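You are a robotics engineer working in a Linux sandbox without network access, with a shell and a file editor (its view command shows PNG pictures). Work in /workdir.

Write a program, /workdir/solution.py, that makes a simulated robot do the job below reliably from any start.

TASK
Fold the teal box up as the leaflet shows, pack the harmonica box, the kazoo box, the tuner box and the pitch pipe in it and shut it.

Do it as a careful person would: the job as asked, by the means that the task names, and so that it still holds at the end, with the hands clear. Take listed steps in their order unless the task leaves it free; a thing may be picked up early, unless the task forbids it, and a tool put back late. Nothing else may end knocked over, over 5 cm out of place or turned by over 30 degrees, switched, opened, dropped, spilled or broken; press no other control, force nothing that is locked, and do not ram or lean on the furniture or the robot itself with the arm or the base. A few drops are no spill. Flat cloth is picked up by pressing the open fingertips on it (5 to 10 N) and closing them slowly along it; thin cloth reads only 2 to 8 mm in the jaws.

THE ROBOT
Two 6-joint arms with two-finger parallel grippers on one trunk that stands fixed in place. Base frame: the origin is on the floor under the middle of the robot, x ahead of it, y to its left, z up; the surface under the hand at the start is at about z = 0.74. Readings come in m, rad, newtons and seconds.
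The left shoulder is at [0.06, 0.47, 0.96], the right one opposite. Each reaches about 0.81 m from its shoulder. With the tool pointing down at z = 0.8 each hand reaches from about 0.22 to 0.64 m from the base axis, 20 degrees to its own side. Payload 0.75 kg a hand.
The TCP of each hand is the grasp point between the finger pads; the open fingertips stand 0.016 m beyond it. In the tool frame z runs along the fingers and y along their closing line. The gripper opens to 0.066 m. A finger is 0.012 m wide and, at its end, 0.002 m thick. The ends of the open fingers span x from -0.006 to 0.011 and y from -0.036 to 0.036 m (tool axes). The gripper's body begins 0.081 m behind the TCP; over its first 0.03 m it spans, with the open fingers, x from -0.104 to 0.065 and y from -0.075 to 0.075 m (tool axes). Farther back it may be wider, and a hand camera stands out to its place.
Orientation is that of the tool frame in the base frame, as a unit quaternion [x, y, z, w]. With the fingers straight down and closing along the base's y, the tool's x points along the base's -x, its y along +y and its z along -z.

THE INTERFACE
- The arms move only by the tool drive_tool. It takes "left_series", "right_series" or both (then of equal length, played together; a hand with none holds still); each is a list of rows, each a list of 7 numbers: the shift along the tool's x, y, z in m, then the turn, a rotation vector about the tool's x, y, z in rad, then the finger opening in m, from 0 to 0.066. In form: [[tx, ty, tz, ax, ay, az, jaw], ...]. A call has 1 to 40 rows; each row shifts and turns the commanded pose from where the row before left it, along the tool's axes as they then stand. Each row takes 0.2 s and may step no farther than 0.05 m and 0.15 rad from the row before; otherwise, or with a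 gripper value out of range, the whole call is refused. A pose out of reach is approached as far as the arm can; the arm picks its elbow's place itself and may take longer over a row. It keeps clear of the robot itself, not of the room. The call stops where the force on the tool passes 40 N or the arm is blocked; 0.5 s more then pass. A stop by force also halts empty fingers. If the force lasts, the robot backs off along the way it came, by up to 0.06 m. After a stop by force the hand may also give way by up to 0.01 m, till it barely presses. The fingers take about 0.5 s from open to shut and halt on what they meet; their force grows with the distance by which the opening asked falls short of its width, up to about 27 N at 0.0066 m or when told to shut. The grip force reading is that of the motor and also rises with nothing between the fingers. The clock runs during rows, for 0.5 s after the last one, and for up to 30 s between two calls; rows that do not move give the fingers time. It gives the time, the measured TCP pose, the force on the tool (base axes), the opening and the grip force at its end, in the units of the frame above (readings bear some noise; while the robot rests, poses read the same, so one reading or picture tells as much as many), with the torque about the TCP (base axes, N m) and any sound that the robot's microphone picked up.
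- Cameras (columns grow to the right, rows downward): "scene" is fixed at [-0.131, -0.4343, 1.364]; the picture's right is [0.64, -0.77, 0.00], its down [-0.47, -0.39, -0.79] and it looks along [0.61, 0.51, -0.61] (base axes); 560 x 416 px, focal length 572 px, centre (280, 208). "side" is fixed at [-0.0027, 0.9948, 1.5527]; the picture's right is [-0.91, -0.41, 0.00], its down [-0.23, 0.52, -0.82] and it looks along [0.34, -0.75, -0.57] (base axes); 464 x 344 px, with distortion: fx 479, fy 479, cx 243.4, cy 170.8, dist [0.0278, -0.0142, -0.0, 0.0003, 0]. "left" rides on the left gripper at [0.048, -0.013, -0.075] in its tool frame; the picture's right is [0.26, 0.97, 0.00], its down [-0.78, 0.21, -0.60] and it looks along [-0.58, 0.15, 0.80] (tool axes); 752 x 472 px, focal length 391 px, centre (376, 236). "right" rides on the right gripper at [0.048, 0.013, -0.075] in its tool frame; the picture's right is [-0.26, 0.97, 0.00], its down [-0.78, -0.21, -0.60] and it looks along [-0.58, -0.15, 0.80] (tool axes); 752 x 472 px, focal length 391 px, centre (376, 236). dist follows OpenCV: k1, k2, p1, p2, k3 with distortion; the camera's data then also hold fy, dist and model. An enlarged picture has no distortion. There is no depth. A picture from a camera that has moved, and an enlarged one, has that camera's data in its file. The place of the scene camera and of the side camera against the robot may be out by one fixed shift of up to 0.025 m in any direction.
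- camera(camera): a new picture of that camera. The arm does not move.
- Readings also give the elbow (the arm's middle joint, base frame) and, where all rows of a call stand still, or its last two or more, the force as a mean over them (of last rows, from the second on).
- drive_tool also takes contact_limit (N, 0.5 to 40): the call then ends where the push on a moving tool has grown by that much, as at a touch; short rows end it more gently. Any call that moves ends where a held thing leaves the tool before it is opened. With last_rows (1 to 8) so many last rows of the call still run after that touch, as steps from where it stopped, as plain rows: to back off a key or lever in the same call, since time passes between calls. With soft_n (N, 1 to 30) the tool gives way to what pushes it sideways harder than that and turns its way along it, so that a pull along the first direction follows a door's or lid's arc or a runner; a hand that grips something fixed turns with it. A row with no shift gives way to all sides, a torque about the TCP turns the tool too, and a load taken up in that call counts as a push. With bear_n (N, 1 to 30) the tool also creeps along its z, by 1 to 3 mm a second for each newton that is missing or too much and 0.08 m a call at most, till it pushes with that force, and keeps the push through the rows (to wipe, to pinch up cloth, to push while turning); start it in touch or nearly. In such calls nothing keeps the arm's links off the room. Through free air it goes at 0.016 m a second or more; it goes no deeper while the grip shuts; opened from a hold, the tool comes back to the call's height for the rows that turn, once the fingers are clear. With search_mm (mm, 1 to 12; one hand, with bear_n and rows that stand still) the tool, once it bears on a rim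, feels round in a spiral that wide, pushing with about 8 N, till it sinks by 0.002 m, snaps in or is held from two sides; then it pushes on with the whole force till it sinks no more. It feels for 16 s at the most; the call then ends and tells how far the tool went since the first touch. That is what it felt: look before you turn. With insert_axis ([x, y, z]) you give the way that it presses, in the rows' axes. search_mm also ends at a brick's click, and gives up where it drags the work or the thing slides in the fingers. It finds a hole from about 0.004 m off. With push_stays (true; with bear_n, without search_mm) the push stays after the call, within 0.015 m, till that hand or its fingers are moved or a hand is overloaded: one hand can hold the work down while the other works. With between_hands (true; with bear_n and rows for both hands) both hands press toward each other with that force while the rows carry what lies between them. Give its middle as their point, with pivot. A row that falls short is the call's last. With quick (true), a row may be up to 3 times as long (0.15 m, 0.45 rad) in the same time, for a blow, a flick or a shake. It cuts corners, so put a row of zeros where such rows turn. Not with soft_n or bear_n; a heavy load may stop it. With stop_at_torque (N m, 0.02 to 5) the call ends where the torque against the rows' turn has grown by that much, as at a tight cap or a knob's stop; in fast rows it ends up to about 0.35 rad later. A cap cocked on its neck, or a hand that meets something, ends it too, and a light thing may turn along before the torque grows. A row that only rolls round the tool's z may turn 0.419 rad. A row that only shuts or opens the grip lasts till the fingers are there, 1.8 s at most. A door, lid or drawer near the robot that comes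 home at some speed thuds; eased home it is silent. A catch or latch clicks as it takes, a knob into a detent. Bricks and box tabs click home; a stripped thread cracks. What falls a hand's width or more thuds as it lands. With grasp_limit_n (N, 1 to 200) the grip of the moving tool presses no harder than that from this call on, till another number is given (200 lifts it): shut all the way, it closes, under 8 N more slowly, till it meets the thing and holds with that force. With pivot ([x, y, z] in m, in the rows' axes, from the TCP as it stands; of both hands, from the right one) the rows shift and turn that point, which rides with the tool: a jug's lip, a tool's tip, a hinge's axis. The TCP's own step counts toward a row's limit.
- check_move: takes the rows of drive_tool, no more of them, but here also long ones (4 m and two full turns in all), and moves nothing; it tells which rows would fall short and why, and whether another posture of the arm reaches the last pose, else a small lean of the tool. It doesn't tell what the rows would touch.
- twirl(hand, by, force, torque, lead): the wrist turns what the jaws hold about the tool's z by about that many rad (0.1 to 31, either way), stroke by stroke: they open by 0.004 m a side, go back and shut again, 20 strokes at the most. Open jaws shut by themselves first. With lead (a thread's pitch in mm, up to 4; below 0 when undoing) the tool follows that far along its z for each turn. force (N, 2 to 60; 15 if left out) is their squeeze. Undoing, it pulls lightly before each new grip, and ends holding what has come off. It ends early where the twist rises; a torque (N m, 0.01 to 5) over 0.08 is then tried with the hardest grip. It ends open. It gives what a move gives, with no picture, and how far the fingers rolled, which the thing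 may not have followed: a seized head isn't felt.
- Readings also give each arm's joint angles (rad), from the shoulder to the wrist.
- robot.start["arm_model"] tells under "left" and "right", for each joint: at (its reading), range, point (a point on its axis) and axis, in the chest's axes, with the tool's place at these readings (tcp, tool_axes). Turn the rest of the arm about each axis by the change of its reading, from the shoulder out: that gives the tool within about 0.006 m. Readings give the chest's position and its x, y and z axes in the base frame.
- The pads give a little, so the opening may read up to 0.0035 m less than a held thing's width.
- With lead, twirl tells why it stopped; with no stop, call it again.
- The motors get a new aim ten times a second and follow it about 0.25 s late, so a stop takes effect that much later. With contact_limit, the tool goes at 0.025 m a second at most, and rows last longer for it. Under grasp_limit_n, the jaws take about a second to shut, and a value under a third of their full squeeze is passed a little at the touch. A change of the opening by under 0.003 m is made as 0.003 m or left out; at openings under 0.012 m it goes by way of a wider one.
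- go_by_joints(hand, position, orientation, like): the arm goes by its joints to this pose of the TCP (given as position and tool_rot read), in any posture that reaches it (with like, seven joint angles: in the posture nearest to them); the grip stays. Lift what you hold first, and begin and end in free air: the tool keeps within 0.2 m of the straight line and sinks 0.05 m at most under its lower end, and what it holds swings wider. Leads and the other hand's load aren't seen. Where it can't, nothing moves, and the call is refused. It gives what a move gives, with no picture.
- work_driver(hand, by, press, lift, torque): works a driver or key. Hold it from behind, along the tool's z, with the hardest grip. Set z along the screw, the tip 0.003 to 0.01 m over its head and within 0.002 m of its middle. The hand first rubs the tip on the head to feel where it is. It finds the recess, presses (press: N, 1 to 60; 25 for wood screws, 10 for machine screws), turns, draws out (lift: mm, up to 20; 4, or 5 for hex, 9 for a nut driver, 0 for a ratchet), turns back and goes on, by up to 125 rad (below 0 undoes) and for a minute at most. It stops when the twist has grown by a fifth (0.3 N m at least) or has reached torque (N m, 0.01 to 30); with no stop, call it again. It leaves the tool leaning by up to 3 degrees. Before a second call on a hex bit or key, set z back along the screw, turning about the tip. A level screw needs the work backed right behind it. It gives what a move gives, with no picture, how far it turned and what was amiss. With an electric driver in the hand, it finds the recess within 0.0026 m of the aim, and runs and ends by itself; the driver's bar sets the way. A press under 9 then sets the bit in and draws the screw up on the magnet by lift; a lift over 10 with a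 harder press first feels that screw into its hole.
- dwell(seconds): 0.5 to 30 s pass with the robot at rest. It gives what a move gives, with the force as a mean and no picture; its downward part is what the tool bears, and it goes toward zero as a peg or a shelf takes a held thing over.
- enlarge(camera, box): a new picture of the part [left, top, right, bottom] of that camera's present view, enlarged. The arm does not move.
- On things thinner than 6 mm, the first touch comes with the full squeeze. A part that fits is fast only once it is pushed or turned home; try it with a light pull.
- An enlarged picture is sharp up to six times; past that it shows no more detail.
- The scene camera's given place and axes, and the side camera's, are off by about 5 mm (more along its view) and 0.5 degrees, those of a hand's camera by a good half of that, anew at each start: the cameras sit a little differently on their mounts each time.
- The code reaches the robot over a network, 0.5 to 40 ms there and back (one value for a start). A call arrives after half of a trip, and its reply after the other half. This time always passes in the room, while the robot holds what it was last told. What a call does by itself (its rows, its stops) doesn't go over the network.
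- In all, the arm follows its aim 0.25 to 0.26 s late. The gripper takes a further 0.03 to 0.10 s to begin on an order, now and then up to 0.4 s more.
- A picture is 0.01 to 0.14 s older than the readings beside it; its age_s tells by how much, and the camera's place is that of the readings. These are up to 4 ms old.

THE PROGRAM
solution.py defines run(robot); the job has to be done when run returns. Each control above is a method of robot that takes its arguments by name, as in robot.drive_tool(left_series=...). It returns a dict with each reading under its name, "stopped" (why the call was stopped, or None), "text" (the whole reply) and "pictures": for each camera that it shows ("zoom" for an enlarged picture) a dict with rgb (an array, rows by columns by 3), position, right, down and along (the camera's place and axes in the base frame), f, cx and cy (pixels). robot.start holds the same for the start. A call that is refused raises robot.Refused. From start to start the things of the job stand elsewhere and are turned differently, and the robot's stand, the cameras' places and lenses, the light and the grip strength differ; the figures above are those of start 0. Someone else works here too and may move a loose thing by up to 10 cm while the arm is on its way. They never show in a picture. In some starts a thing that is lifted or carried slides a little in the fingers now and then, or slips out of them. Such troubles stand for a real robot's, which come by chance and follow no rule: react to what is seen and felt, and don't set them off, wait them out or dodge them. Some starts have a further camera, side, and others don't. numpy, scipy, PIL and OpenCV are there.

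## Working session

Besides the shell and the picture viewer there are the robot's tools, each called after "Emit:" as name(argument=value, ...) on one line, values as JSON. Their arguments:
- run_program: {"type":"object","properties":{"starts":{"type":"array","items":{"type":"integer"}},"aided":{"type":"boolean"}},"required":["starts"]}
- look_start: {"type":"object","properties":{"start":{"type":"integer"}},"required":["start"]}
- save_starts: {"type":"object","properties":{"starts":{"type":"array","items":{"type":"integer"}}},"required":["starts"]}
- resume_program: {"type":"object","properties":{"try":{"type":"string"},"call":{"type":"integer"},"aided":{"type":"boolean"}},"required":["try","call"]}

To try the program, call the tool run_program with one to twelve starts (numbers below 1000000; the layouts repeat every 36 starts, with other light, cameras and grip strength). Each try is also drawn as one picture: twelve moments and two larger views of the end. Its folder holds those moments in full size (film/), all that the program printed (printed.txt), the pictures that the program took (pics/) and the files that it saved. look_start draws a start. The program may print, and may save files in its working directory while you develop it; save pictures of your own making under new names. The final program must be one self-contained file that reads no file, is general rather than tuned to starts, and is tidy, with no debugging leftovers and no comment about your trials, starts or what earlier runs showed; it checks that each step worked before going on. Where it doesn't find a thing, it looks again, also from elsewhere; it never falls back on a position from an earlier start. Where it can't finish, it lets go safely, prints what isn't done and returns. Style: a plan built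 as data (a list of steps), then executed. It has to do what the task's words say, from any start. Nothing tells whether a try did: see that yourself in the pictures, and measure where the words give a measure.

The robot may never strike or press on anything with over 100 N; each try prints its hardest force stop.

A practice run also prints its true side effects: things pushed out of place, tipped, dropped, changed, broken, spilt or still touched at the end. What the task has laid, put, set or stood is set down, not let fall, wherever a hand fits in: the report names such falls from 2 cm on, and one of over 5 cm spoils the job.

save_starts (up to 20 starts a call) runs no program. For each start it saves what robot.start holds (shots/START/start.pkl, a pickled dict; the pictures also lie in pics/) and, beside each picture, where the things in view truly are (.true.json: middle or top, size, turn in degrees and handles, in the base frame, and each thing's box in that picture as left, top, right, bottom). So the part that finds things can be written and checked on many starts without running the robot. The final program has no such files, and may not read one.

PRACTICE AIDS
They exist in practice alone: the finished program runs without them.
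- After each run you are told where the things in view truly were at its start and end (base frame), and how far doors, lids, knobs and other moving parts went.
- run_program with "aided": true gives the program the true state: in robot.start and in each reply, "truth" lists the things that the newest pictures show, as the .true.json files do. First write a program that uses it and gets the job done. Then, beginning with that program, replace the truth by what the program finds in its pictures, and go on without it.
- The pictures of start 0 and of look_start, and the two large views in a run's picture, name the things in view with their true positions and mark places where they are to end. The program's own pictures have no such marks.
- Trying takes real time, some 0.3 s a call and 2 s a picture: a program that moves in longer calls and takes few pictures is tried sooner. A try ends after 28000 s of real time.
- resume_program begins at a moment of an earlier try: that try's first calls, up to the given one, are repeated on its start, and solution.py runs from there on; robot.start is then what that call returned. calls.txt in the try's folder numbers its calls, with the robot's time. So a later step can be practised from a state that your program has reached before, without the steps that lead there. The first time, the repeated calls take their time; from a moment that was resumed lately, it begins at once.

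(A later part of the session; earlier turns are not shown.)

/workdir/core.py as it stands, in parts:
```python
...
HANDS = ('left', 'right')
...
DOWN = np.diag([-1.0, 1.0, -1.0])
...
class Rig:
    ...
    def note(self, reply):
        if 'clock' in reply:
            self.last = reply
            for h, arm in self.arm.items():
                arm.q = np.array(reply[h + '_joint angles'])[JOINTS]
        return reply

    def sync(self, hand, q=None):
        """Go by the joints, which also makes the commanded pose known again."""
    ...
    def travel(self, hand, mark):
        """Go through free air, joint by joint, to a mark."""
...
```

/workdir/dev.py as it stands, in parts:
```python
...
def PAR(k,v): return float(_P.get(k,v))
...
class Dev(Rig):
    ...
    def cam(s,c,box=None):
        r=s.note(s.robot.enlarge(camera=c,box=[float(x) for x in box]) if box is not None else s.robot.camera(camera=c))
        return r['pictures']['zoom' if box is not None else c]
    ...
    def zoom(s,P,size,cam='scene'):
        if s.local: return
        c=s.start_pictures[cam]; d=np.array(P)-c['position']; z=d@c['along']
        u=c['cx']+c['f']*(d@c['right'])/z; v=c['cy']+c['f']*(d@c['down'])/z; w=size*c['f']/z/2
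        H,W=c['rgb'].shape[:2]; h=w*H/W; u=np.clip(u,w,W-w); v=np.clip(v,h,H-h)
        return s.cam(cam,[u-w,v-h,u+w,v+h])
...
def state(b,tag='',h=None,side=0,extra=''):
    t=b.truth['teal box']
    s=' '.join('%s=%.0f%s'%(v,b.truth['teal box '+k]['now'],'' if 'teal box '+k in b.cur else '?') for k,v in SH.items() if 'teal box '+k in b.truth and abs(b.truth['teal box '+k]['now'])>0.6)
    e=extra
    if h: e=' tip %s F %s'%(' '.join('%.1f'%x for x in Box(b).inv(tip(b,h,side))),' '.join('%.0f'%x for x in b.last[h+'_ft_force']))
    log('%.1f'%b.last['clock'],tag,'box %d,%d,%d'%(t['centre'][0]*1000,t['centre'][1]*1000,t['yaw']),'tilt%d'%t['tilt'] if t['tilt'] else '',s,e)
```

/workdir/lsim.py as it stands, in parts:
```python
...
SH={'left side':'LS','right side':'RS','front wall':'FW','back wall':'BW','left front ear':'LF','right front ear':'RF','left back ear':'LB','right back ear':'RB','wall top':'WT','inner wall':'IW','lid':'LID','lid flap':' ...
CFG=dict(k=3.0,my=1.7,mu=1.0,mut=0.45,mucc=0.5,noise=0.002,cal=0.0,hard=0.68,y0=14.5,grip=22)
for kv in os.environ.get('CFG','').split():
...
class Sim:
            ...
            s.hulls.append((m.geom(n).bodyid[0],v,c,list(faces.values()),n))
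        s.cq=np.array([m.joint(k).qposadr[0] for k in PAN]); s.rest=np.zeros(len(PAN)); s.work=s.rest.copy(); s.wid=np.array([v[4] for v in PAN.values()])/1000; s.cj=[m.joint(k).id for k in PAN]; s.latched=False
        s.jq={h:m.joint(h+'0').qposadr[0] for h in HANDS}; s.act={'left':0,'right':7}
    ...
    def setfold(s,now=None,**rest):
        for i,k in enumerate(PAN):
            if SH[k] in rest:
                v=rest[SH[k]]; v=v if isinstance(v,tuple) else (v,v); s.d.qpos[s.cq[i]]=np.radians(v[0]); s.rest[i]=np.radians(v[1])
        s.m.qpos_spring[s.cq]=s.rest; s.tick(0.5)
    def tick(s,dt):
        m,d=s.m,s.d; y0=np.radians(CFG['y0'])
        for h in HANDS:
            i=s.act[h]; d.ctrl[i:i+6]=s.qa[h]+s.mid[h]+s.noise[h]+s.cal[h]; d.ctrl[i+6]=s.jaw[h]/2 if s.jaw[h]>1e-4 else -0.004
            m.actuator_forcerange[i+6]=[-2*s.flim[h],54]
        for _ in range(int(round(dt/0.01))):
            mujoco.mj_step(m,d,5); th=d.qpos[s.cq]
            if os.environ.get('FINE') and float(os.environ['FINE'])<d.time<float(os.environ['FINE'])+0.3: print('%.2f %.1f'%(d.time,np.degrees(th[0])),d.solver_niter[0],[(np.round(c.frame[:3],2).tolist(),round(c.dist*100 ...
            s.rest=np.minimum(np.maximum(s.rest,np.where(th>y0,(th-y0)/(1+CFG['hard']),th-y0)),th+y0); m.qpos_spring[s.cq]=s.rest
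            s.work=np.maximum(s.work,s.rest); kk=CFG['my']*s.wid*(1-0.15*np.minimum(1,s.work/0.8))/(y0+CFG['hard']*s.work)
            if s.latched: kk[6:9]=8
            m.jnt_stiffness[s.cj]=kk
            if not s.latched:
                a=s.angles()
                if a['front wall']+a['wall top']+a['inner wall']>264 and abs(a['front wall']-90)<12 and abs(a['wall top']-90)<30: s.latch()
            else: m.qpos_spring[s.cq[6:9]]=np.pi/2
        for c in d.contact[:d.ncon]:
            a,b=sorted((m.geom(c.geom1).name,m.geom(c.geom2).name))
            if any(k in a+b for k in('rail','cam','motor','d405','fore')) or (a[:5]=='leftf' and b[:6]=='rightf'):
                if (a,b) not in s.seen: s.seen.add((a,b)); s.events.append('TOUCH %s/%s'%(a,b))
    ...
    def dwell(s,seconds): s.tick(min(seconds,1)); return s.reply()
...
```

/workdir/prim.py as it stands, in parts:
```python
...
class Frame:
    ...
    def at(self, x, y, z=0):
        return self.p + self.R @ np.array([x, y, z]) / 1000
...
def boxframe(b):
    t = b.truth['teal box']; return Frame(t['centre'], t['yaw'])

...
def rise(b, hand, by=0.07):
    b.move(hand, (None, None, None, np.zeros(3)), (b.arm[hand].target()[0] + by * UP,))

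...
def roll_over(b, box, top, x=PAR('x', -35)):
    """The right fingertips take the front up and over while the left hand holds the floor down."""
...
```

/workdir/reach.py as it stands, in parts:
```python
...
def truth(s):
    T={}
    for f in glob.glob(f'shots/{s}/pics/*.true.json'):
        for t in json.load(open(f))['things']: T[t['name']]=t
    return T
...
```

```bash
cd /workdir && cat prim.py exp.py mk.sh lg.sh
```

```text
def sin(deg): return np.sin(np.radians(deg))
def cos(deg): return np.cos(np.radians(deg))
def atan2(y, x): return np.degrees(np.arctan2(y, x))
def rest_after(angle): return max(0.0, 0.595 * (angle - 14.5))

class Frame:
    """A place on the table; coordinates in it are in mm."""
    def __init__(self, p, yaw):
        self.p, self.yaw, self.R = np.array([p[0], p[1], 0.74]), yaw, Rz(yaw)
    def at(self, x, y, z=0):
        return self.p + self.R @ np.array([x, y, z]) / 1000
    def local(self, p):
        return self.R.T @ (p - self.p) * 1000
    def sub(self, x, y, yaw):
        return Frame(self.at(x, y), self.yaw + yaw)

def boxframe(b):
    t = b.truth['teal box']; return Frame(t['centre'], t['yaw'])

TAPER = 0.079
class Fork:
    """The open hand astride a crease. The frame's x points inward; lean > 0 tips the wrist inward."""
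    def __init__(self, b, hand, frame, flip, length=48.5, strip=0):
        self.b, self.hand, self.F, self.s, self.L, self.strip = b, hand, frame, flip, length, strip
    def rest(self, angle): return 2 * rest_after(angle / 2) if self.strip else rest_after(angle)
    def R(self, lean):
        return self.F.R @ Ry(lean) @ Rz(-90 * self.s) @ DOWN
    def mark(self, finger, u, z, lean, gap, jaw=None, push=(0, 0), pace=None):
        R = self.R(lean)
        return (tcp(self.F.at(u, 0, z), R, finger * self.s, gap / 1000), R, np.clip(gap if jaw is None else jaw, 0, 66) / 1000,
                self.F.R @ [push[0], 0, -push[1]], pace)
    def gap(self): return self.b.last[self.hand + '_finger_gap'] * 1000
    def grip(self): return self.b.last[self.hand + '_grip_force']
    def tip(self, finger): return self.F.local(tip(self.b, self.hand, finger * self.s))[[0, 2]]
    def go(self, *marks, **k): return self.b.move(self.hand, *marks, **k)
    def st(self, tag):
        f = lambda s: ','.join('%.1f' % x for x in self.tip(s))
        state(self.b, tag, extra='out %s in %s gap %.1f grip %.1f F %s' % (f(-1), f(1), self.gap(), self.grip(), ','.join('%.0f' % x for x in self.F.R.T @ self.b.last[self.hand + '_ft_force'])))
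        if self.b.local and tag[0] == '*': self.b.view(self.F.at(0,0,40),self.F.yaw+90,0,0.19,tag)
    def face(self, angle, r):
        r = r - self.strip
        return np.array([-self.strip * cos(angle / 2) - r * cos(angle) - 1.5 * sin(angle),
                         1.5 + self.strip * sin(angle / 2) + r * sin(angle) - 1.5 * cos(angle)])
    def span(self, u, angle, lean):
        """Opening at which the outer finger touches the panel, the inner one standing at u."""
        d = self.face(angle, np.linspace(0, self.L, 100)) - [[u], [3.5]]
        depth, width = np.array([sin(lean), cos(lean)]) @ d, np.array([-cos(lean), sin(lean)]) @ d
        return (width - TAPER * depth)[depth >= min(0, depth[-1])].max()
    def lean_for(self, u, angle, depth):
        d = self.face(angle, self.L) - [u, 3.5]
        return atan2(d[1], -d[0]) - np.degrees(np.arcsin(min(1, depth / np.hypot(*d))))
    def stand(self, u, lean, gap, press, high=None, aside=0):
        if high: self.b.travel(self.hand, self.mark(1, u - aside, high, lean, gap))
        if aside: self.go(self.mark(1, u - aside, 14, lean, gap))
        self.go(self.mark(1, u, 11, lean, gap)); self.b.settle(self.hand)
        self.go(self.mark(1, u, 3.5, lean, gap, pace=0.004), self.mark(1, u, 3.5, lean, gap, push=(0, press)))
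    def stroke(self, start, goal, high=None, aside=0, press=PAR('press',15)):
        edge = self.face(start, self.L); depth = max(edge[1] - 3.5, -1)
        lean0 = np.interp(start, [2, 12], [-2.6, 0])
        self.stand(61 + edge[0], lean0, 66, press, high, aside); self.st('stand')
        u = self.tip(1)[0]
        g = self.span(u, start, lean0)
        self.go(*[self.mark(1, u, 3.5, lean0, max(j, g), j, (2, press)) for j in (62.9, g - 3, g - 6.1, g - 6.1)], grasp_limit_n=np.interp(start, [3, 12, 30], [10, 7, PAR('sq',6)])); self.st('touch')
        self.F = self.F.sub(self.tip(1)[0] - u, 0, 0)
        angles = np.r_[np.arange(start, start + 4, 1 if start < 5 else 4), np.arange(start + 4, goal, 4), goal]
        leans = np.array([self.lean_for(u, a, depth) for a in angles])
        leans -= (leans[0] - lean0) * np.clip(1 - (angles - start) / 30, 0, 1)
        way = [(a, l, self.span(u, a, l)) for a, l in zip(angles, leans) if l <= 42.01 and a < l + 86]
        way = way[:1 + np.argmax([w[1] for w in way]) + 3] if len(way) == len(angles) else [w for w, a in zip(way, angles) if w[0] == a]
        self.go(*[self.mark(1, u, 3.5, l, g, g - np.interp(a, [70, 110], [8, 3]), (2, press + 0.1 * l)) for a, l, g in way])
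        self.st('*fold %.0f' % way[-1][0])
        rest = self.rest(way[-1][0]); back = [w for w in way[::-2] if w[0] >= rest - 8]; u = self.tip(1)[0]
        self.go(*[self.mark(1, u, 3.5, l, min(66, g + 2), None, (0, np.interp(a, [rest, rest + 20], [4, press]))) for a, l, g in back],
                self.mark(1, u, 11, back[-1][1], min(66, back[-1][2] + 4)))
        self.st('rest')
        return rest
    def lay(self, start, goal, depth=PAR('depth',9), most=PAR('most',20)):
        """Take the panel by its edge, bear down on it and lay it over."""
        r, edge = self.L - depth, self.face(start, self.L)
        lean0 = max(-10, start - 86)
        def lean(a): return np.clip(a - 84, lean0, np.interp(a, [150, 170], [42, 20]))
        def on(a, push, gap=2): return self.mark(-1, *self.face(a, r), lean(a), gap, gap if gap > 2 else 0, push)
        def load(a): return (np.interp(a, [75, 100, 130, 160], [1, 4, 4, 2]), np.interp(a, [70, 95, 125, 145], [5, 14, 15, most]))
        self.go(self.mark(0, edge[0] + 3, self.L + 14, lean0, 36), self.mark(0, self.face(start, r)[0] + 1.5, self.face(start, r)[1], lean0, 30)); self.b.settle(self.hand)
        self.go(on(start, (0, 0)), on(start, (0, 0)), grasp_limit_n=200); self.st('*grip')
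        self.go(*[on(a, load(a)) for a in np.linspace(start, 132, 14)]); self.st('*swung')
        self.go(*[on(a, load(a), np.interp(a, [132, 138], [6, 15])) for a in np.linspace(132, goal, 10)]); self.st('*laid')
        rest = self.rest(goal)
        def ease(a): return np.array(load(a)) * np.interp(a, [rest, rest + 25, goal], [0.2, 0.65, 0.8]) * [0, 1]
        self.go(*[on(a, ease(a), 15) for a in np.linspace(goal, 134, 5)], on(132, ease(132)), on(132, ease(132)))
        self.go(*[on(a, ease(a)) for a in np.linspace(132, rest, 12)])
        self.go(self.mark(0, *self.face(rest, r), lean(rest), 36), self.mark(0, 0, self.L + 14, 0, 36)); self.st('*rest')
        return rest

def prod(b, hand, P, z, push=0, tilt=None, pace=None, roll=0):
    """The shut fingertips on a point, leaning as much as the reach asks."""
    d = (P - b.arm[hand].shoulder)[:2]
    if tilt is None: tilt = np.clip(np.degrees(np.arcsin(np.clip((np.hypot(*d) - 0.57) / 0.2, 0, 1))), 0, 36)
    R = Rz(atan2(d[1], d[0])) @ Ry(-tilt) @ Rz(roll) @ DOWN
    return tcp(P + UP * z / 1000, R), R, 0, -push * UP, pace

def hold(b, hand, P, push, high=70, **k):
    b.travel(hand, prod(b, hand, P, high, **k))
    b.move(hand, prod(b, hand, P, 11, **k)); b.settle(hand)
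    b.move(hand, prod(b, hand, P, 4, pace=0.004, **k), prod(b, hand, P, 4, push, **k))

def rise(b, hand, by=0.07):
    b.move(hand, (None, None, None, np.zeros(3)), (b.arm[hand].target()[0] + by * UP,))

def drag(b, box, goal):
    """Press on the floor of the blank and draw it over the table."""
    hold(b, 'left', box.p, 12)
    b.move('left', *[prod(b, 'left', box.p + u * (goal - box.p), 4, 12) for u in np.linspace(0, 1, 12)[1:]])
    rise(b, 'left')

def carry(b, box, goal, angle, sx=-1):
    """Take a raised side and set the box elsewhere."""
    fork = lambda F: Fork(b, 'left', F.sub(96.5 * sx, 0, 90 + 90 * sx), -sx)
    def on(F, r, gap, lift=0):
        f = fork(F); u, z = f.face(angle, r)
        return f.mark(0, u + 1.5, z + lift, angle - 90, gap)
    b.travel('left', on(box, 75, 36)); b.move('left', on(box, 55, 36)); b.settle('left')
    b.move('left', on(box, 24, 36), on(box, 24, 0), on(box, 24, 0), grasp_limit_n=200); state(b, 'held')
    way = [Frame(box.p + u * (goal.p - box.p), box.yaw + u * (goal.yaw - box.yaw)) for u in np.linspace(0, 1, 9)]
    b.move('left', *[on(F, 24, 0, 3) for F in way], on(goal, 24, 0), step=0.015)
    b.move('left', on(goal, 24, 36), on(goal, 24, 36), on(goal, 75, 36)); state(b, 'carried')

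def ear(b, box, sx, sy, side, start, goal, flip, r=PAR('er',35), up=PAR('eup',29)):
    """Grip an ear from above and swing it in."""
    def on(a, gap, higher=0):
        def axes(s, a):
            u, inward = np.array([sx * cos(s), 0, sin(s)]), np.array([-sx * sin(s), 0, cos(s)])
            return u, np.array([0, sy * cos(a), 0]) + sin(a) * inward
        s = np.interp(a, [start, 70], [side, min(side + 3, 86)])
        u, x = axes(np.interp(a, [start, 70], [87, s]), min(a, PAR('most', 145)))
        R = box.R @ np.array([flip * x, np.cross(-u, flip * x), -u]).T
        u, out = axes(s, a)
        return tcp(box.at(*([sx * 96.5, sy * 73.3, 1.5 + higher] + up * u + r * out)), R), R, gap / 1000
    b.travel('left', on(start, 36, 45)); b.move('left', on(start, 36, 24)); b.settle('left')
    lift = PAR('lift', 4)
    b.move('left', on(start, 36, -3), on(start, 36), on(start, 0), on(start, 0), on(start, 0, lift), grasp_limit_n=200); state(b, 'ear held')
    for part in np.split(np.linspace(start, goal, 24), 3):
        b.move('left', *[on(a, 0, lift) for a in part]); state(b, 'swing %.0f' % part[-1])
    rest = rest_after(goal)
    b.move('left', *[on(a, 0, lift) for a in np.linspace(goal, rest, 10)]); state(b, 'back')
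    b.move('left', on(rest, 0), on(rest, 26), on(rest, 26), on(rest, 26, 45)); state(b, 'ear rest')

def chain(wall, top, inner, r):
    """Outer face of the front wall, the wall top and the inner wall up to r, in the front's section."""
    p, points = np.array([0, 1.5]), []
    for angle, length in ((wall, 48.1), (wall + top, 6.9), (wall + top + inner, r)):
        along, out = np.array([-cos(angle), sin(angle)]), np.array([-sin(angle), -cos(angle)])
        points += [p + 1.5 * out + u * length * along for u in np.linspace(0, 1, 25)]
        p = p + length * along
    return np.array(points)

def prebend(b, now):
    A = lambda: Fork(b, 'left', boxframe(b).sub(0, -124.6, 90), 1, 53.7)
    both = lambda: now(b, 'wall top') + now(b, 'inner wall')
    A().stroke(0, 40, high=80)
    for k in range(6):
        A().stroke(both(), 88)
        if both() > 36: break
    rise(b, 'left', 0.08)

def roll_over(b, box, top, x=PAR('x', -35)):
    """The right fingertips take the front up and over while the left hand holds the floor down."""
    R = box.R @ Rx(-25) @ Rz(-90) @ DOWN
    stand = lambda z, push=0, pace=None: (tcp(box.at(x, PAR('ay', 10), z), R), R, 0, -push * UP, pace)
    b.travel('left', stand(90)); b.move('left', stand(11)); b.settle('left'); b.move('left', stand(4, pace=0.004), stand(4, 20))
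    F = box.sub(x, -76.5, 90)
    def on(u, z, tilt, push=(0, 0)):
        R = F.R @ Rz(-PAR('aim', 15)) @ Ry(-tilt) @ Rz(PAR('rr', 180)) @ DOWN
        return F.at(u, 0, z) - R @ [0.002 + 0.005 * (1 if PAR('rr', 180) else -1), 0, 0.016], R, 0, F.R @ [push[0], 0, -push[1]]
    edge = chain(0, top, 0, 46.8)[-1]
    depth = min(15, edge[1] - 7); z = edge[1] - depth
    b.travel('right', on(edge[0] - 16, 70, 22)); b.move('right', on(edge[0] - 16, z, 22)); b.settle('right')
    b.move('right', on(edge[0] + 3, z, 22)); state(b, 'wedge', 'right')
    r = 46.8 - depth - 4
    def rising(a):
        bend = top + np.interp(a, [0, 20], [6, 24])
        e = chain(a, bend, 5, 46.8)[-1]
        near = e * (1 - 2 / np.hypot(*e)) + [0, -depth]
        w = np.clip((a + bend - 60) / 30, 0, 1)
        return on(*(near * (1 - w) + chain(a, bend, 5, r)[-1] * w), np.interp(a, [0, 90], [22, 48]), (np.interp(a, [0, 30, 90], [2, 3, 4]), 0))
    for part in np.split(np.linspace(0, 93, 24), 4):
        b.move('right', *[rising(a) for a in part]); state(b, 'up %d' % part[-1], 'right'); b.view(F.at(0, 0, 40), F.yaw + 90, 0, 0.25)
    back = [on(*chain(91 - 46 * u, top + 24 * (1 - u), 5 - 5 * u, r)[-1], 48 - 12 * u) for u in np.linspace(0, 1, 8)]
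    b.move('right', *back, on(-75, 75, 30)); state(b, 'front up'); b.view(F.at(0, 0, 40), F.yaw + 90, 0, 0.25)

def curl(b, box, wall, top, inner, r=PAR('r',36)):
    f = Fork(b, 'left', box.sub(0, -76.5, 90), PAR('cflip',1))
    #        wall, top, inner, lean, clear, push in, push down, slide
    keys = np.array([(wall, top, inner, 25, 25, 0, 0, -12), (wall + 8, top + 22, inner + 5, 25, 20, 1.5, 4, 0), (75, 78, 14, 15, 16, 2.5, 6, 4), (85, 86, 20, 4, 14, 3, 8, 4),
                     (88, 90, 36, 0, 10, 3, 10, 4), (90, 90, 52, 4, -1, 1, 12, 4), (90, 90, 72, 9, -3, 0, 15, 4), (90, 90, 90, 12, -4, 0, 18, 4)], float)
    def on(k, higher=0):
        lean, clear, inward, down, slide = k[3:]
        P = chain(*k[:3], r); d = (P - P[-1]).T
        depth, width = np.array([sin(lean), cos(lean)]) @ d, np.array([-cos(lean), sin(lean)]) @ d
        span = max((width - TAPER * depth)[depth >= (-60 if k[0] < 80 else -1)].max(), 0)
        gap = min(66, span + max(clear, 0))
        return f.mark(1, P[-1, 0] + slide * PAR('slide',1) - min(higher, 10) * 0.7, P[-1, 1] + higher + min(slide, 0) * 0.4, lean, gap, min(66, span + clear), (inward, down))
    start = keys[0]
    b.travel('left', on(start, 30)); f.go(on(start, 2)); b.settle('left'); f.st('*above')
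    for k0, k1 in zip(keys, keys[1:]):
        stop = f.go(*[on(k0 + u * (k1 - k0)) for u in np.linspace(0, 1, 6)[1:]], grasp_limit_n=200); f.st('*%d,%d,%d' % tuple(k1[:3]))
        if stop: break
    p, R = b.arm['left'].target()
    if not stop: f.go((p, R, 0), (p, R, 0)); f.st('*squeeze')
    f.go((p + 0.004 * UP, R, None, np.zeros(3)), (None, R, 0.066), (None, R, 0.066), (p + 0.07 * UP, f.R(0))); f.st('*off')
PARK={'right':([0.33,-0.2,0.93],DOWN,0.0),'left':([0.40,0.25,0.93],DOWN,0.066)}
def now(b,n): return b.truth['teal box '+n]['now']
def run(robot):
    b=Dev(robot)
    for h in HANDS: b.sync(h)
    if b.local:
        robot.setfold(LS=82,RS=82,LF=77,RF=77,WT=PAR('wt',41)); robot.hide=('side','back ear'); b.note(robot.dwell(seconds=0.5))
    else:
        b.cam('side'); b.cam('scene'); prebend(b,now)
    state(b,'PREBENT')
    roll_over(b,boxframe(b),now(b,'wall top'))
    b.travel('right',PARK['right']); rise(b,'left',0.11); state(b,'FRONT')
    curl(b,boxframe(b),now(b,'front wall'),now(b,'wall top'),now(b,'inner wall'))
    b.travel('left',PARK['left'])
    b.zoom(boxframe(b).at(0,-40,20),0.3,'side'); b.zoom(boxframe(b).at(0,-40,20),0.3,'scene')
cat core.py dev.py prim.py exp.py > solution.py
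OMP_NUM_THREADS=1 OPENBLAS_NUM_THREADS=1 python3 lsim.py ${1:-2} ${2:-0}
d=$(ls -d runs/* | tail -1); echo $d; cut -c1-${1:-190} $d/log.txt; tail -4 $d/printed.txt | cut -c1-300
```

```bash
cd /workdir && ls start0/pics shots/2 shots/2/pics runs/029_start2 runs/029_start2/pics; cat vis0.py
```

```text
runs/029_start2:
calls.txt
film
film.png
log.txt
pics
printed.txt
solution.py

runs/029_start2/pics:
351_side.json
351_side.png
352_scene.json
352_scene.png
504_zoom.json
504_zoom.png
505_zoom.json
505_zoom.png

shots/2:
pics
start.pkl

shots/2/pics:
000_left.json
000_left.png
000_left.true.json
000_right.json
000_right.png
000_right.true.json
000_scene.json
000_scene.png
000_scene.true.json
000_side.json
000_side.png
000_side.true.json

start0/pics:
000_left.json
000_left.png
000_right.json
000_right.png
000_scene.json
000_scene.png
000_side.json
000_side.png
import numpy as np,cv2
from scipy.optimize import least_squares
from scipy.ndimage import map_coordinates
from scipy.spatial.transform import Rotation as Rot
HALF=np.array([(0,-178.3),(35.3,-178.3),(38.3,-181.3),(68.3,-181.3),(71.3,-178.3),(91,-178.3),(94,-128),(94,-126),(98.5,-126),(98.5,-82),(97.2,-77),(97.2,-75),(100.3,-75),(100.3,-133.2),(132.7,-133.2),(143,-113.3),(143,-74),(145,-74),(145,74),(143,74),(143,108.2),(132.7,128.2),(100.3,128.2),(100.3,74),(96.7,74),(96.7,124.5),(93,124.5),(93,131),(100,133.5),(108,138.5),(115.5,146),(123,157),(131,173.5),(132,177),(132,245.5),(93.3,261),(93.3,267.5),(87.3,267.5),(75.5,307.3),(0,307.3)])/1000
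OUT=np.vstack([HALF,(HALF*[-1,1])[::-1]])
SLOTS=[np.array([(s*35.3,-67.7),(s*71.8,-67.7),(s*71.8,-72.7),(s*35.3,-72.7)])/1000 for s in(1,-1)]
S=4000;X0,Y0=-0.35,-0.4
def _sdf():
    m=np.zeros((int(0.95*S),int(0.7*S)),np.uint8)
    f=lambda p:np.round((p-[X0,Y0])*S*16).astype(np.int32)
    cv2.fillPoly(m,[f(OUT)],1,shift=4)
    cv2.fillPoly(m,[f(s) for s in SLOTS],0,shift=4)
    return (cv2.distanceTransform(1-m,cv2.DIST_L2,5)-cv2.distanceTransform(m,cv2.DIST_L2,5))/S
SDF=_sdf()
def sdf(xy): return map_coordinates(SDF,[(xy[:,1]-Y0)*S,(xy[:,0]-X0)*S],order=1,mode='nearest')
def tealness(rgb):
    im=cv2.GaussianBlur(rgb.astype(np.float32),(0,0),0.7)
    R,G,B=im[...,0],im[...,1],im[...,2]
    t=np.minimum(G,B*1.15)-R
    return t,t/(G+12),im.max(2)
def edges(rgb,hand=True):
    t,r,v=tealness(rgb)
    m=((r>0.25)&(t>14)).astype(np.uint8)
    top=cv2.dilate(t*m,np.ones((7,7)))
    soft=t/np.maximum(top,14)
    m2=((soft>0.5)&(cv2.dilate(m,np.ones((3,3)))>0)&(r>0.12)).astype(np.uint8)
    dark=cv2.morphologyEx(((v<60)&(m==0)).astype(np.uint8),cv2.MORPH_OPEN,np.ones((13,13) if hand else (5,5)))
    bad=cv2.dilate(dark,np.ones((25,25) if hand else (7,7)))>0
    P=[]
    for ax in (0,1):
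        a=(slice(None,-1),slice(None)) if ax==0 else (slice(None),slice(None,-1)); b=(slice(1,None),slice(None)) if ax==0 else (slice(None),slice(1,None))
        e=(m2[a]!=m2[b])&~bad[a]&(np.abs(soft[a]-soft[b])>0.12)
        y,x=np.nonzero(e); f=np.clip((0.5-soft[a][e])/(soft[b][e]-soft[a][e]),0,1)
        P.append(np.stack([x+0.5+(f if ax==1 else 0),y+0.5+(f if ax==0 else 0)],1))
    return np.vstack(P)
def camR(c): return Rot.from_matrix(np.column_stack([c['right'],c['down'],c['along']])).as_matrix()
def fitcam(c,rgb,bp,bR,hand=True):
    uv=edges(rgb,hand); d=np.column_stack([(uv-[c['cx'],c['cy']])/c['f'],np.ones(len(uv))])
    C0=bR.T@(np.array(c['position'])-bp); R0=bR.T@camR(c)
    def res(x):
        R=Rot.from_rotvec(x[3:]).as_matrix()@R0; C=C0+x[:3]
        w=d@R.T; s=(0.003-C[2])/np.minimum(w[:,2],-0.05)
        return np.r_[sdf(C[:2]+w[:,:2]*s[:,None])*c['f']/s, x[:3]/0.01, x[3:]/0.05]
    x=np.zeros(6)
    for sc in (20,6,2,0.8):
        o=least_squares(res,x,loss='cauchy',f_scale=sc,x_scale=[.01]*3+[.03]*3,diff_step=None); x=o.x
    r=res(x)[:-6]; cov=np.linalg.inv(o.jac.T@o.jac)
    return bp+bR@(C0+x[:3]), bR@Rot.from_rotvec(x[3:]).as_matrix()@R0, r, np.sqrt(np.diag(cov)),uv
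```

View /workdir/start0/pics/000_scene.png

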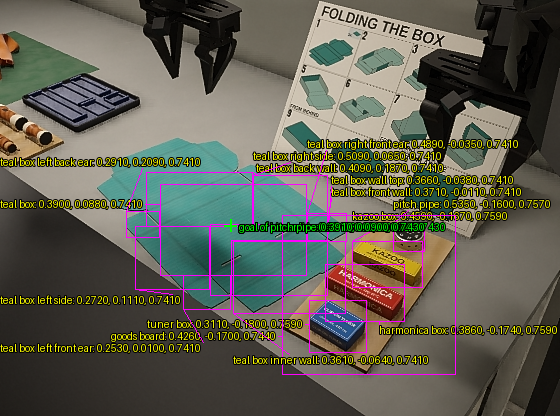

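View /workdir/runs/029_start2/pics/504_zoom.png

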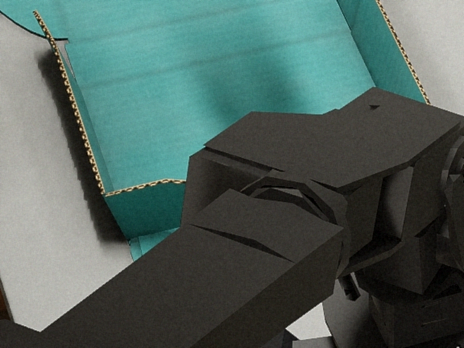

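```bash
cd /workdir && python3 - <<'E'
s=open('prim.py').read()
s=s.replace("depth = min(15, edge[1] - 7); z = edge[1] - depth","depth = min(PAR('deep',24), edge[1] - 7); z = edge[1] - depth")
s=s.replace("for part in np.split(np.linspace(0, 93, 24), 4):","for part in np.split(np.linspace(0, 93, 24), 12):")
open('prim.py','w').write(s)
E
cat > exp.py <<'E'
PARK={'right':([0.33,-0.2,0.93],DOWN,0.0),'left':([0.40,0.25,0.93],DOWN,0.066)}
def now(b,n): return b.truth['teal box '+n]['now']
def run(robot):
    b=Dev(robot)
    for h in HANDS: b.sync(h)
    if b.local:
        robot.setfold(LS=82,RS=82,LF=77,RF=77,WT=PAR('wt',36)); robot.hide=('side','back ear'); b.note(robot.dwell(seconds=0.5))
    else:
        b.cam('side'); b.cam('scene')
    state(b,'PREBENT')
    roll_over(b,boxframe(b),now(b,'wall top'))
    b.travel('right',PARK['right']); rise(b,'left',0.11); state(b,'FRONT')
    b.zoom(boxframe(b).at(0,-40,20),0.3,'scene')
E
BOX="(0.375,0.18,0)" sh mk.sh 2 | cut -c1-160
```

```text
2.4 PREBENT box 375,180,0  LS=82 RS=82 LF=77 RF=77 WT=36 
18.7 wedge box 375,179,0  LS=82 RS=82 LF=77 RF=77 WT=33 IW=-1  tip -37.4 -176.4 4.9 F -10 -19 15
19.6 up 4 box 375,179,0  LS=82 RS=82 FW=1 LF=77 RF=77 WT=52 IW=5  tip -36.9 -160.1 22.4 F 0 -2 -9
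20.4 up 12 box 375,179,0  LS=82 RS=82 FW=7 LF=77 RF=77 WT=60 IW=7  tip -36.5 -145.5 33.8 F -1 -4 -7
21.3 up 20 box 375,179,0  LS=82 RS=82 FW=12 LF=77 RF=77 WT=66 IW=9  tip -36.3 -132.1 40.0 F -8 -16 8
22.2 up 28 box 375,179,0  LS=82 RS=82 FW=14 LF=77 RF=77 WT=69 IW=8  tip -36.3 -129.0 41.9 F 6 6 -12
23.1 up 36 box 375,179,0  LS=82 RS=82 FW=29 LF=77 RF=77 WT=66 IW=8  tip -36.2 -118.7 52.5 F 6 5 -10
24.0 up 44 box 375,179,0  LS=82 RS=82 FW=38 LF=77 RF=77 WT=65 IW=8  tip -36.2 -110.0 57.9 F 3 1 -4
24.9 up 52 box 375,179,0  LS=81 RS=81 FW=49 LF=79 RF=79 WT=64 IW=7  tip -36.1 -99.1 62.8 F -8 -16 10
25.8 up 60 box 375,179,0  LS=80 RS=80 FW=59 LF=82 RF=82 WT=60 IW=6  tip -36.1 -89.6 66.1 F -7 -16 11
26.7 up 68 box 375,179,0  LS=80 RS=80 FW=69 LF=84 RF=84 WT=58 IW=6  tip -36.1 -79.0 67.2 F -7 -16 12
27.6 up 76 box 375,179,0  LS=79 RS=79 FW=79 LF=87 RF=87 WT=53 IW=4  tip -36.0 -69.1 68.3 F -8 -16 12
28.5 up 84 box 375,179,0  LS=80 RS=80 FW=88 LF=97 RF=97 WT=52 IW=4  tip -36.1 -59.7 67.1 F -7 -16 14
29.4 up 93 box 375,180,0  LS=81 RS=81 FW=92 LF=105 RF=105 WT=57 IW=7  tip -35.9 -53.5 63.9 F -11 -23 17
31.9 front up box 375,180,0  LS=82 RS=82 FW=48 LF=80 RF=80 WT=37 
38.6 FRONT box 375,180,0  LS=82 RS=82 FW=46 LF=79 RF=79 WT=36 
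sim 39s real 6s
```

Emit:
resume_program(try="029_start2", call=394, aided=true)

```text
start 2: the program ran to its end; ended at 424 s after 47 calls; force stops 0; side effects: none; picture: runs/030_start2/film.png
truly, at the start (base frame, m): teal box middle [0.399, 0.106, 0.741], turned 19.0 degrees; harmonica box middle [0.383, -0.19, 0.759], turned -88.0 degrees; teal box inside top [0.398, 0.107, 0.743], turned 19.0 degrees; kazoo box middle [0.456, -0.186, 0.759], turned -85.0 degrees; tuner box middle [0.309, -0.195, 0.759], turned -91.0 degrees; pitch pipe middle [0.533, -0.181, 0.757], turned -86.0 degrees; goods board middle [0.423, -0.188, 0.744], turned -86.0 degrees; teal box left side middle [0.285, 0.066, 0.741], turned to 0.0 degrees (shut 90.0, open 0.0); teal box left front ear middle [0.318, -0.031, 0.741], turned to -0.0 degrees (shut 90.0, open 0.0); teal box left back ear middle [0.252, 0.161, 0.741], turned to 0.0 degrees (shut 90.0, open 0.0); teal box inner wall middle [0.449, -0.041, 0.741], turned to -0.0 degrees (shut 90.0, open 0.0); teal box front wall middle [0.432, 0.01, 0.741], turned to -0.0 degrees (shut 90.0, open 0.0); teal box wall top middle [0.441, -0.016, 0.741], turned to -0.0 degrees (shut 90.0, open 0.0); teal box back wall middle [0.366, 0.201, 0.741], turned to -0.0 degrees (shut 90.0, open 0.0); teal box left lid wing middle [0.229, 0.258, 0.741], turned to 0.0 degrees (shut 90.0, open 0.0); teal box lid middle [0.334, 0.291, 0.741], turned to 0.0 degrees (shut 90.0, open 0.0)
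truly, at the end (base frame, m): teal box middle [0.374, 0.188, 0.741], turned -2.0 degrees; harmonica box middle [0.383, -0.19, 0.759], turned -88.0 degrees; teal box inside top [0.374, 0.189, 0.743], turned -2.0 degrees; kazoo box middle [0.456, -0.186, 0.759], turned -85.0 degrees; tuner box middle [0.309, -0.195, 0.759], turned -91.0 degrees; pitch pipe middle [0.533, -0.181, 0.757], turned -86.0 degrees; teal box left side middle [0.274, 0.192, 0.765], turned to 81.8 degrees (shut 90.0, open 0.0); teal box left front ear middle [0.299, 0.111, 0.769], turned to 76.7 degrees (shut 90.0, open 0.0); teal box left back ear middle [0.275, 0.292, 0.765], turned to -7.8 degrees (shut 90.0, open 0.0); teal box back wall middle [0.378, 0.288, 0.742], turned to 0.0 degrees (shut 90.0, open 0.0); teal box right side middle [0.474, 0.183, 0.765], turned to 80.9 degrees (shut 90.0, open 0.0); teal box right front ear middle [0.442, 0.105, 0.77], turned to 76.8 degrees (shut 90.0, open 0.0); teal box front wall middle [0.369, 0.087, 0.742], turned to 0.0 degrees (shut 90.0, open 0.0); teal box right back ear middle [0.479, 0.284, 0.765], turned to -0.9 degrees (shut 90.0, open 0.0); teal box wall top middle [0.368, 0.061, 0.744], turned to 44.8 degrees (shut 90.0, open 0.0); teal box inner wall middle [0.367, 0.042, 0.763], turned to -0.0 degrees (shut 90.0, open 0.0)
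truly, parts that move: teal box left side turns from 90 (shut) to 0 (open) degrees: 0 at the start, 0 to 81.9 on the way, 81.8 at the end; teal box left front ear turns from 90 (shut) to 0 (open) degrees: -0 at the start, -0 to 76.9 on the way, 76.7 at the end; teal box left back ear turns from 90 (shut) to 0 (open) degrees: 0 at the start, -7.9 to 0 on the way, -7.8 at the end; teal box inner wall turns from 90 (shut) to 0 (open) degrees: -0 at the start, -1.3 to 14.4 on the way, -0 at the end; teal box front wall turns from 90 (shut) to 0 (open) degrees: -0 at the start, -0.2 to 12.2 on the way, 0 at the end; teal box wall top turns from 90 (shut) to 0 (open) degrees: -0 at the start, -0.2 to 88.4 on the way, 44.8 at the end; teal box back wall turns from 90 (shut) to 0 (open) degrees: -0 at the start, -0.1 to 0.1 on the way, 0 at the end; teal box left lid wing turns from 90 (shut) to 0 (open) degrees: 0 at the start, 0 to 0 on the way, 0 at the end
```

```bash
cd /workdir && sh lg.sh 170 | sed 's/LS=8. RS=8. //; s/LB=-8?* RB=-1?* //'
```

```text
runs/030_start2
389.7 PREBENT box 374,188,-2  LF=77 RF=77 RB=-1 WT=36 IW=1 
403.1 wedge box 374,188,-2  LF=77 RF=77 WT=37 IW=2  tip -34.0 -170.5 5.2 F -8 -14 5
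404.0 up 4 box 374,188,-2  FW=6 LF=77 RF=77 WT=47 IW=3  tip -34.0 -157.6 22.3 F 1 1 -8
405.0 up 12 box 374,188,-2  FW=10 LF=77 RF=77 WT=56 IW=5  tip -33.4 -144.4 33.9 F -1 -4 -4
405.9 up 20 box 374,188,-2  FW=12 LF=77 RF=77 WT=66 IW=6  tip -31.9 -132.6 40.4 F -6 -16 5
406.9 up 28 box 374,188,-2  FW=12 LF=77 RF=77 WT=76 IW=8  tip -31.9 -125.6 47.2 F 9 10 -7
407.9 up 36 box 374,188,-2  FW=12 LF=77 RF=77 WT=84 IW=9  tip -31.5 -117.2 55.2 F 9 14 -6
408.8 up 44 box 374,188,-2  FW=9 LF=77 RF=77 WT=88 IW=8  tip -31.7 -109.8 60.7 F 2 1 -0
409.8 up 52 box 374,188,-2  LF=77 RF=77 WT=45  tip -39.3 -95.5 63.2 F -7 -12 4
410.8 up 60 box 374,188,-2  LF=77 RF=77 WT=45  tip -37.8 -86.3 66.3 F -5 -9 5
411.9 up 68 box 374,188,-2  LF=77 RF=77 WT=45  tip -35.8 -77.8 65.9 F -6 -11 5
412.9 up 76 box 374,188,-2  LF=77 RF=77 WT=45  tip -37.1 -69.3 65.6 F -6 -10 6
413.9 up 84 box 374,188,-2  LF=77 RF=77 WT=45  tip -37.0 -58.6 64.6 F -6 -10 7
414.8 up 93 box 374,188,-2  LF=77 RF=77 WT=45  tip -39.3 -49.5 61.4 F -6 -10 7
417.4 front up box 374,188,-2  LF=77 RF=77 WT=45 
424.2 FRONT box 374,188,-2  LF=77 RF=77 WT=45 
```

```bash
cd /workdir && sed -i "s/(1-0.15\*np.minimum(1,s.work\/0.8))/(1-CFG['soft']*np.minimum(1,s.work\/0.8))*s.str/; s/CFG=dict(k=3.0,/CFG=dict(soft=0.15,dbl=1.0,imp=300,k=3.0,/; s/impratio=\"300\"/impratio=\"{CFG['imp']}\"/; s/s.latched=False$/s.latched=False; s.str=np.array([CFG['dbl'] if k in('wall top','inner wall') else 1 for k in PAN])/" lsim.py && grep -c "s.str" lsim.py; nproc; cat core.py dev.py prim.py exp.py > solution.py
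for c in "mu=0.45" "mu=0.2" "soft=0.35" "dbl=0.6" "dbl=0.75" "imp=10" "imp=1"; do echo "== $c"; CFG="$c" BOX="(0.375,0.188,0)" OMP_NUM_THREADS=1 python3 lsim.py 2 0 | grep -E "up (4|12|20|28|36|44) " | grep -o -E "(FW|WT|IW)=[0-9-]+|up [0-9]+" | tr '\n' ' '; echo; done
```

```text
2
2
== mu=0.45
up 4 FW=5 WT=49 IW=4 up 12 FW=9 WT=57 IW=6 up 20 FW=13 WT=65 IW=8 up 28 FW=16 WT=66 IW=8 up 36 FW=31 WT=64 IW=7 up 44 FW=40 WT=63 IW=7 
== mu=0.2
up 4 FW=5 WT=49 IW=4 up 12 FW=9 WT=58 IW=6 up 20 FW=12 WT=65 IW=9 up 28 FW=15 WT=67 IW=8 up 36 FW=28 WT=67 IW=8 up 44 FW=35 WT=67 IW=8 
== soft=0.35
up 4 FW=1 WT=53 IW=4 up 12 FW=8 WT=61 IW=6 up 20 FW=12 WT=68 IW=8 up 28 FW=14 WT=71 IW=7 up 36 FW=27 WT=69 IW=7 up 44 FW=37 WT=68 IW=7 
== dbl=0.6
up 4 FW=1 WT=53 IW=5 up 12 FW=7 WT=61 IW=7 up 20 FW=10 WT=69 IW=9 up 28 FW=13 WT=73 IW=10 up 36 FW=23 WT=73 IW=9 up 44 FW=31 WT=73 IW=9 
== dbl=0.75
up 4 FW=1 WT=53 IW=5 up 12 FW=7 WT=60 IW=7 up 20 FW=11 WT=68 IW=9 up 28 FW=14 WT=71 IW=9 up 36 FW=26 WT=70 IW=8 up 44 FW=34 WT=70 IW=9 
== imp=10
up 4 FW=3 WT=50 IW=4 up 12 FW=9 WT=58 IW=6 up 20 FW=13 WT=65 IW=9 up 28 FW=15 WT=67 IW=8 up 36 FW=29 WT=65 IW=7 up 44 FW=38 WT=64 IW=7 
== imp=1
up 4 FW=5 WT=48 IW=4 up 12 FW=9 WT=57 IW=6 up 20 FW=12 WT=64 IW=8 up 28 FW=14 WT=65 IW=8 up 36 FW=23 WT=66 IW=8 up 44 FW=28 WT=67 IW=8 
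```

```bash
cd /workdir && for c in "mu=0.45 soft=0.35 dbl=0.75" "mu=0.45 soft=0.4" "mu=0.45 soft=0.35 imp=1" "mu=1 soft=0.35 dbl=0.75 imp=1" "mu=0.3 soft=0.35"; do echo "== $c"; CFG="$c" BOX="(0.375,0.188,0)" OMP_NUM_THREADS=1 python3 lsim.py 2 0 | grep -E "up (4|12|20|28|36|44) " | grep -o -E "(FW|WT|IW)=[0-9-]+|up [0-9]+" | tr '\n' ' '; echo; done; grep -v -E ' (stand|touch) box' runs/028_start2/log.txt | tail -42 | sed 's/LS=8. RS=8. //; s/LB=-[0-9]?* //; s/RB=-1?* //' | cut -c1-150
```

```text
== mu=0.45 soft=0.35 dbl=0.75
up 4 FW=4 WT=51 IW=4 up 12 FW=7 WT=61 IW=6 up 20 FW=10 WT=70 IW=8 up 28 FW=12 WT=74 IW=8 up 36 FW=11 WT=86 IW=9 up 44 FW=3 WT=96 IW=8 
== mu=0.45 soft=0.4
up 4 FW=5 WT=50 IW=3 up 12 FW=8 WT=60 IW=6 up 20 FW=12 WT=68 IW=7 up 28 FW=14 WT=71 IW=7 up 36 FW=26 WT=71 IW=7 up 44 FW=34 WT=71 IW=7 
== mu=0.45 soft=0.35 imp=1
up 4 FW=5 WT=50 IW=3 up 12 FW=8 WT=59 IW=6 up 20 FW=11 WT=67 IW=8 up 28 FW=13 WT=69 IW=7 up 36 FW=19 WT=72 IW=8 up 44 FW=22 WT=75 IW=9 
== mu=1 soft=0.35 dbl=0.75 imp=1
up 4 FW=4 WT=50 IW=4 up 12 FW=7 WT=60 IW=6 up 20 FW=9 WT=69 IW=8 up 28 FW=11 WT=73 IW=9 up 36 FW=12 WT=81 IW=9 up 44 FW=10 WT=90 IW=9 
== mu=0.3 soft=0.35
up 4 FW=5 WT=50 IW=4 up 12 FW=8 WT=60 IW=6 up 20 FW=11 WT=68 IW=8 up 28 FW=14 WT=71 IW=8 up 36 FW=24 WT=71 IW=8 up 44 FW=31 WT=73 IW=8 
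314.2 *fold 40 box 378,180,-2  LF=77 RF=77 WT=26 IW=15 out -42.5,32.3 in 6.4,3.4 gap 56.8 grip 6.1 F -10,-8,18
317.2 rest box 378,182,-2  LF=77 RF=77 WT=6 IW=-1 out -60.4,11.3 in 5.6,13.1 gap 66.0 grip 0.0 F -1,-1,-8
332.6 *fold 53 box 378,182,-2  LF=77 RF=77 WT=39 IW=14 out -38.1,37.9 in 0.9,4.2 gap 51.5 grip 6.1 F -9,-5,19
335.7 rest box 377,183,-2  LF=77 RF=77 WT=14 IW=-1 out -65.1,13.8 in -3.6,12.9 gap 61.5 grip 0.0 F 0,-1,-7
350.1 *fold 60 box 377,183,-2  LF=77 RF=77 WT=46 IW=13 out -35.2,37.9 in 6.8,3.9 gap 54.0 grip 5.6 F -5,-2,24
353.5 rest box 377,185,-2  LF=77 RF=77 WT=20 IW=1 out -62.3,15.2 in 2.5,15.2 gap 64.8 grip 0.1 F -1,-1,-7
368.8 *fold 73 box 377,185,-2  LF=77 RF=77 WT=60 IW=12 out -29.8,37.5 in 9.2,4.3 gap 51.2 grip 5.9 F -3,-1,25
372.1 rest box 376,186,-2  LF=77 RF=77 WT=28 IW=1 out -51.2,13.3 in 10.7,9.9 gap 62.0 grip 0.1 F -5,-3,-7
383.4 *fold 86 box 376,186,-2  LF=77 RF=77 WT=83 IW=10 out -17.6,30.4 in 13.5,3.7 gap 41.0 grip 0.1 F -2,-3,23
387.8 rest box 375,189,-2  LF=77 RF=77 WT=41 IW=1 out -51.4,12.7 in 12.9,12.4 gap 64.3 grip 0.1 F -4,-4,-8
399.2 *fold 110 box 375,189,-2  LF=77 RF=77 WT=100 IW=10 out -5.3,25.0 in 19.8,3.9 gap 32.8 grip 0.0 F -4,-3,23
401.8 rest box 372,192,-3  LF=77 RF=77 WT=49 IW=1 out -44.5,17.3 in 15.4,14.6 gap 60.0 grip 0.1 F 2,1,-5
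405.1 *grip box 375,187,-3  LF=77 RF=77 WT=53 IW=4 out -34.8,38.0 in -29.5,38.8 gap 5.3 grip 23.3 F -3,-3,-0
410.1 *swung box 375,190,-4  LF=84 RF=84 WT=133 IW=8 out 29.2,30.0 in 31.6,27.9 gap 3.2 grip 22.8 F -3,-4,11
412.7 *laid box 373,194,-4  LF=105 RF=105 WT=157 IW=13 out 40.6,10.3 in 52.7,3.4 gap 14.0 grip 3.1 F -2,-1,6
419.0 *rest box 375,185,-4  LS=79 RS=78 LF=77 RF=77 WT=82 IW=1 out -16.1,70.9 in 19.9,70.8 gap 36.0 grip 0.0 F -13,-12,-4
420.2 PREBENT box 375,185,-4  LS=79 RS=78 LF=77 RF=77 WT=82 IW=1 
434.0 *fold 36 box 374,184,-4  LS=79 RS=78 FW=33 LF=77 RF=77 WT=96 IW=1 out -40.0,29.5 in 5.9,2.9 gap 53.0 grip 5.9 F -2,-6,26
436.7 rest box 373,185,-4  LS=79 RS=78 FW=12 LF=77 RF=77 WT=84 IW=2 out -58.3,22.8 in 4.0,13.8 gap 63.0 grip 0.0 F -2,-1,-8
447.5 *fold 56 box 373,185,-4  LS=77 RS=76 FW=59 LF=80 RF=80 WT=84 IW=1 out -32.9,34.7 in 6.2,3.9 gap 49.8 grip 5.2 F -5,-5,20
450.1 rest box 373,186,-4  LS=77 RS=76 FW=24 LF=77 RF=77 WT=85 IW=1 out -53.7,23.1 in 7.0,12.2 gap 61.7 grip 0.1 F -0,-0,-8
457.9 *fold 72 box 373,186,-4  LS=76 RS=76 FW=76 LF=96 RF=96 WT=75 IW=1 out -25.5,32.5 in 9.1,3.5 gap 45.2 grip 0.0 F -5,-3,21
460.9 rest box 372,187,-4  LS=76 RS=76 FW=30 LF=77 RF=77 WT=75 IW=1 out -53.0,18.5 in 8.3,11.4 gap 61.7 grip 0.2 F -1,1,-8
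469.0 *fold 78 box 372,187,-4  LS=75 RS=75 FW=80 LF=99 RF=99 WT=70 out -22.3,29.8 in 12.1,2.9 gap 43.7 grip 0.0 F -4,-2,22
472.9 rest box 370,190,-5  LS=75 RS=75 FW=38 LF=77 RF=77 WT=72 out -48.8,13.3 in 13.7,13.2 gap 62.5 grip 0.1 F -2,-1,-8
482.4 *fold 92 box 370,190,-5  LS=78 RS=78 FW=94 LF=115 RF=116 WT=64 out -12.5,27.1 in 19.5,3.5 gap 39.8 grip 0.1 F -1,1,26
484.6 rest box 370,191,-5  LS=78 RS=78 FW=45 LF=77 RF=77 WT=69 out -41.2,16.6 in 18.5,10.9 gap 60.0 grip 0.0 F -0,-0,-7
486.1 FRONT box 370,191,-5  LS=78 RS=78 FW=45 LF=77 RF=77 WT=69 
491.2 *above box 370,191,-5  LS=78 RS=78 FW=45 LF=77 RF=77 WT=69 out -68.9,82.4 in -26.9,82.6 gap 42.0 grip 0.2 F -1,-2,3
493.3 *58,45 box 370,194,-5  LS=80 RS=79 FW=55 LF=89 RF=90 WT=97 IW=2 out -40.3,59.9 in 8.7,60.6 gap 49.0 grip 0.0 F -12,-10,0
494.8 *70,57 box 370,194,-5  FW=63 LF=102 RF=103 WT=102 IW=5 out -29.8,53.1 in 18.5,53.2 gap 48.3 grip 0.1 F -8,-2,16
496.4 *78,60 box 370,194,-5  FW=64 LF=111 RF=112 WT=99 IW=10 out -21.5,52.1 in 20.3,51.7 gap 41.8 grip 0.1 F -13,-4,24
498.0 *85,63 box 370,194,-5  FW=66 LF=122 RF=122 WT=92 IW=18 out -16.9,51.7 in 21.0,51.1 gap 38.0 grip 0.0 F -13,-4,36
STOP stopped in row 2 (left hand): the force on the tool passed its limit at 46 N (the readings are from after the stop); the commanded pose is now th
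498.9 *90,70 box 370,194,-5  FW=66 LF=108 RF=109 WT=99 IW=8 out -14.3,53.8 in 20.5,53.0 gap 34.8 grip 0.0 F 7,7,2
STOP stopped in row 4 (left hand): the force on the tool passed its limit at 47 N (the readings are from after the stop); the commanded pose is now th
500.1 *90,80 box 370,194,-5  FW=63 LF=103 RF=104 WT=100 IW=8 out -8.9,55.0 in 19.0,53.1 gap 28.0 grip 0.0 F 6,5,2
STOP stopped in row 3 (left hand): the force on the tool passed its limit at 46 N (the readings are from after the stop); the commanded pose is now th
501.2 *90,90 box 370,193,-5  FW=57 LF=95 RF=96 WT=102 IW=8 out -9.2,55.3 in 11.7,53.0 gap 21.0 grip 0.0 F 5,6,1
STOP stopped in row 3 (left hand): the force on the tool passed its limit at 40 N (the readings are from after the stop); the commanded pose is now th
502.5 *squeeze box 372,205,-4 tilt6 FW=7 BW=-1 LF=80 RF=80 WT=119 IW=9 out -14.7,32.0 in -14.7,32.0 gap 0.0 grip 18.2 F -1,-3,0
504.3 *off box 375,249,-4 tilt5 LS=79 RS=78 FW=28 BW=1 LF=77 RF=77 WT=87 IW=5 out -25.8,75.0 in 40.2,75.3 gap 66.0 grip 0.1 F -1,-1,-8
```

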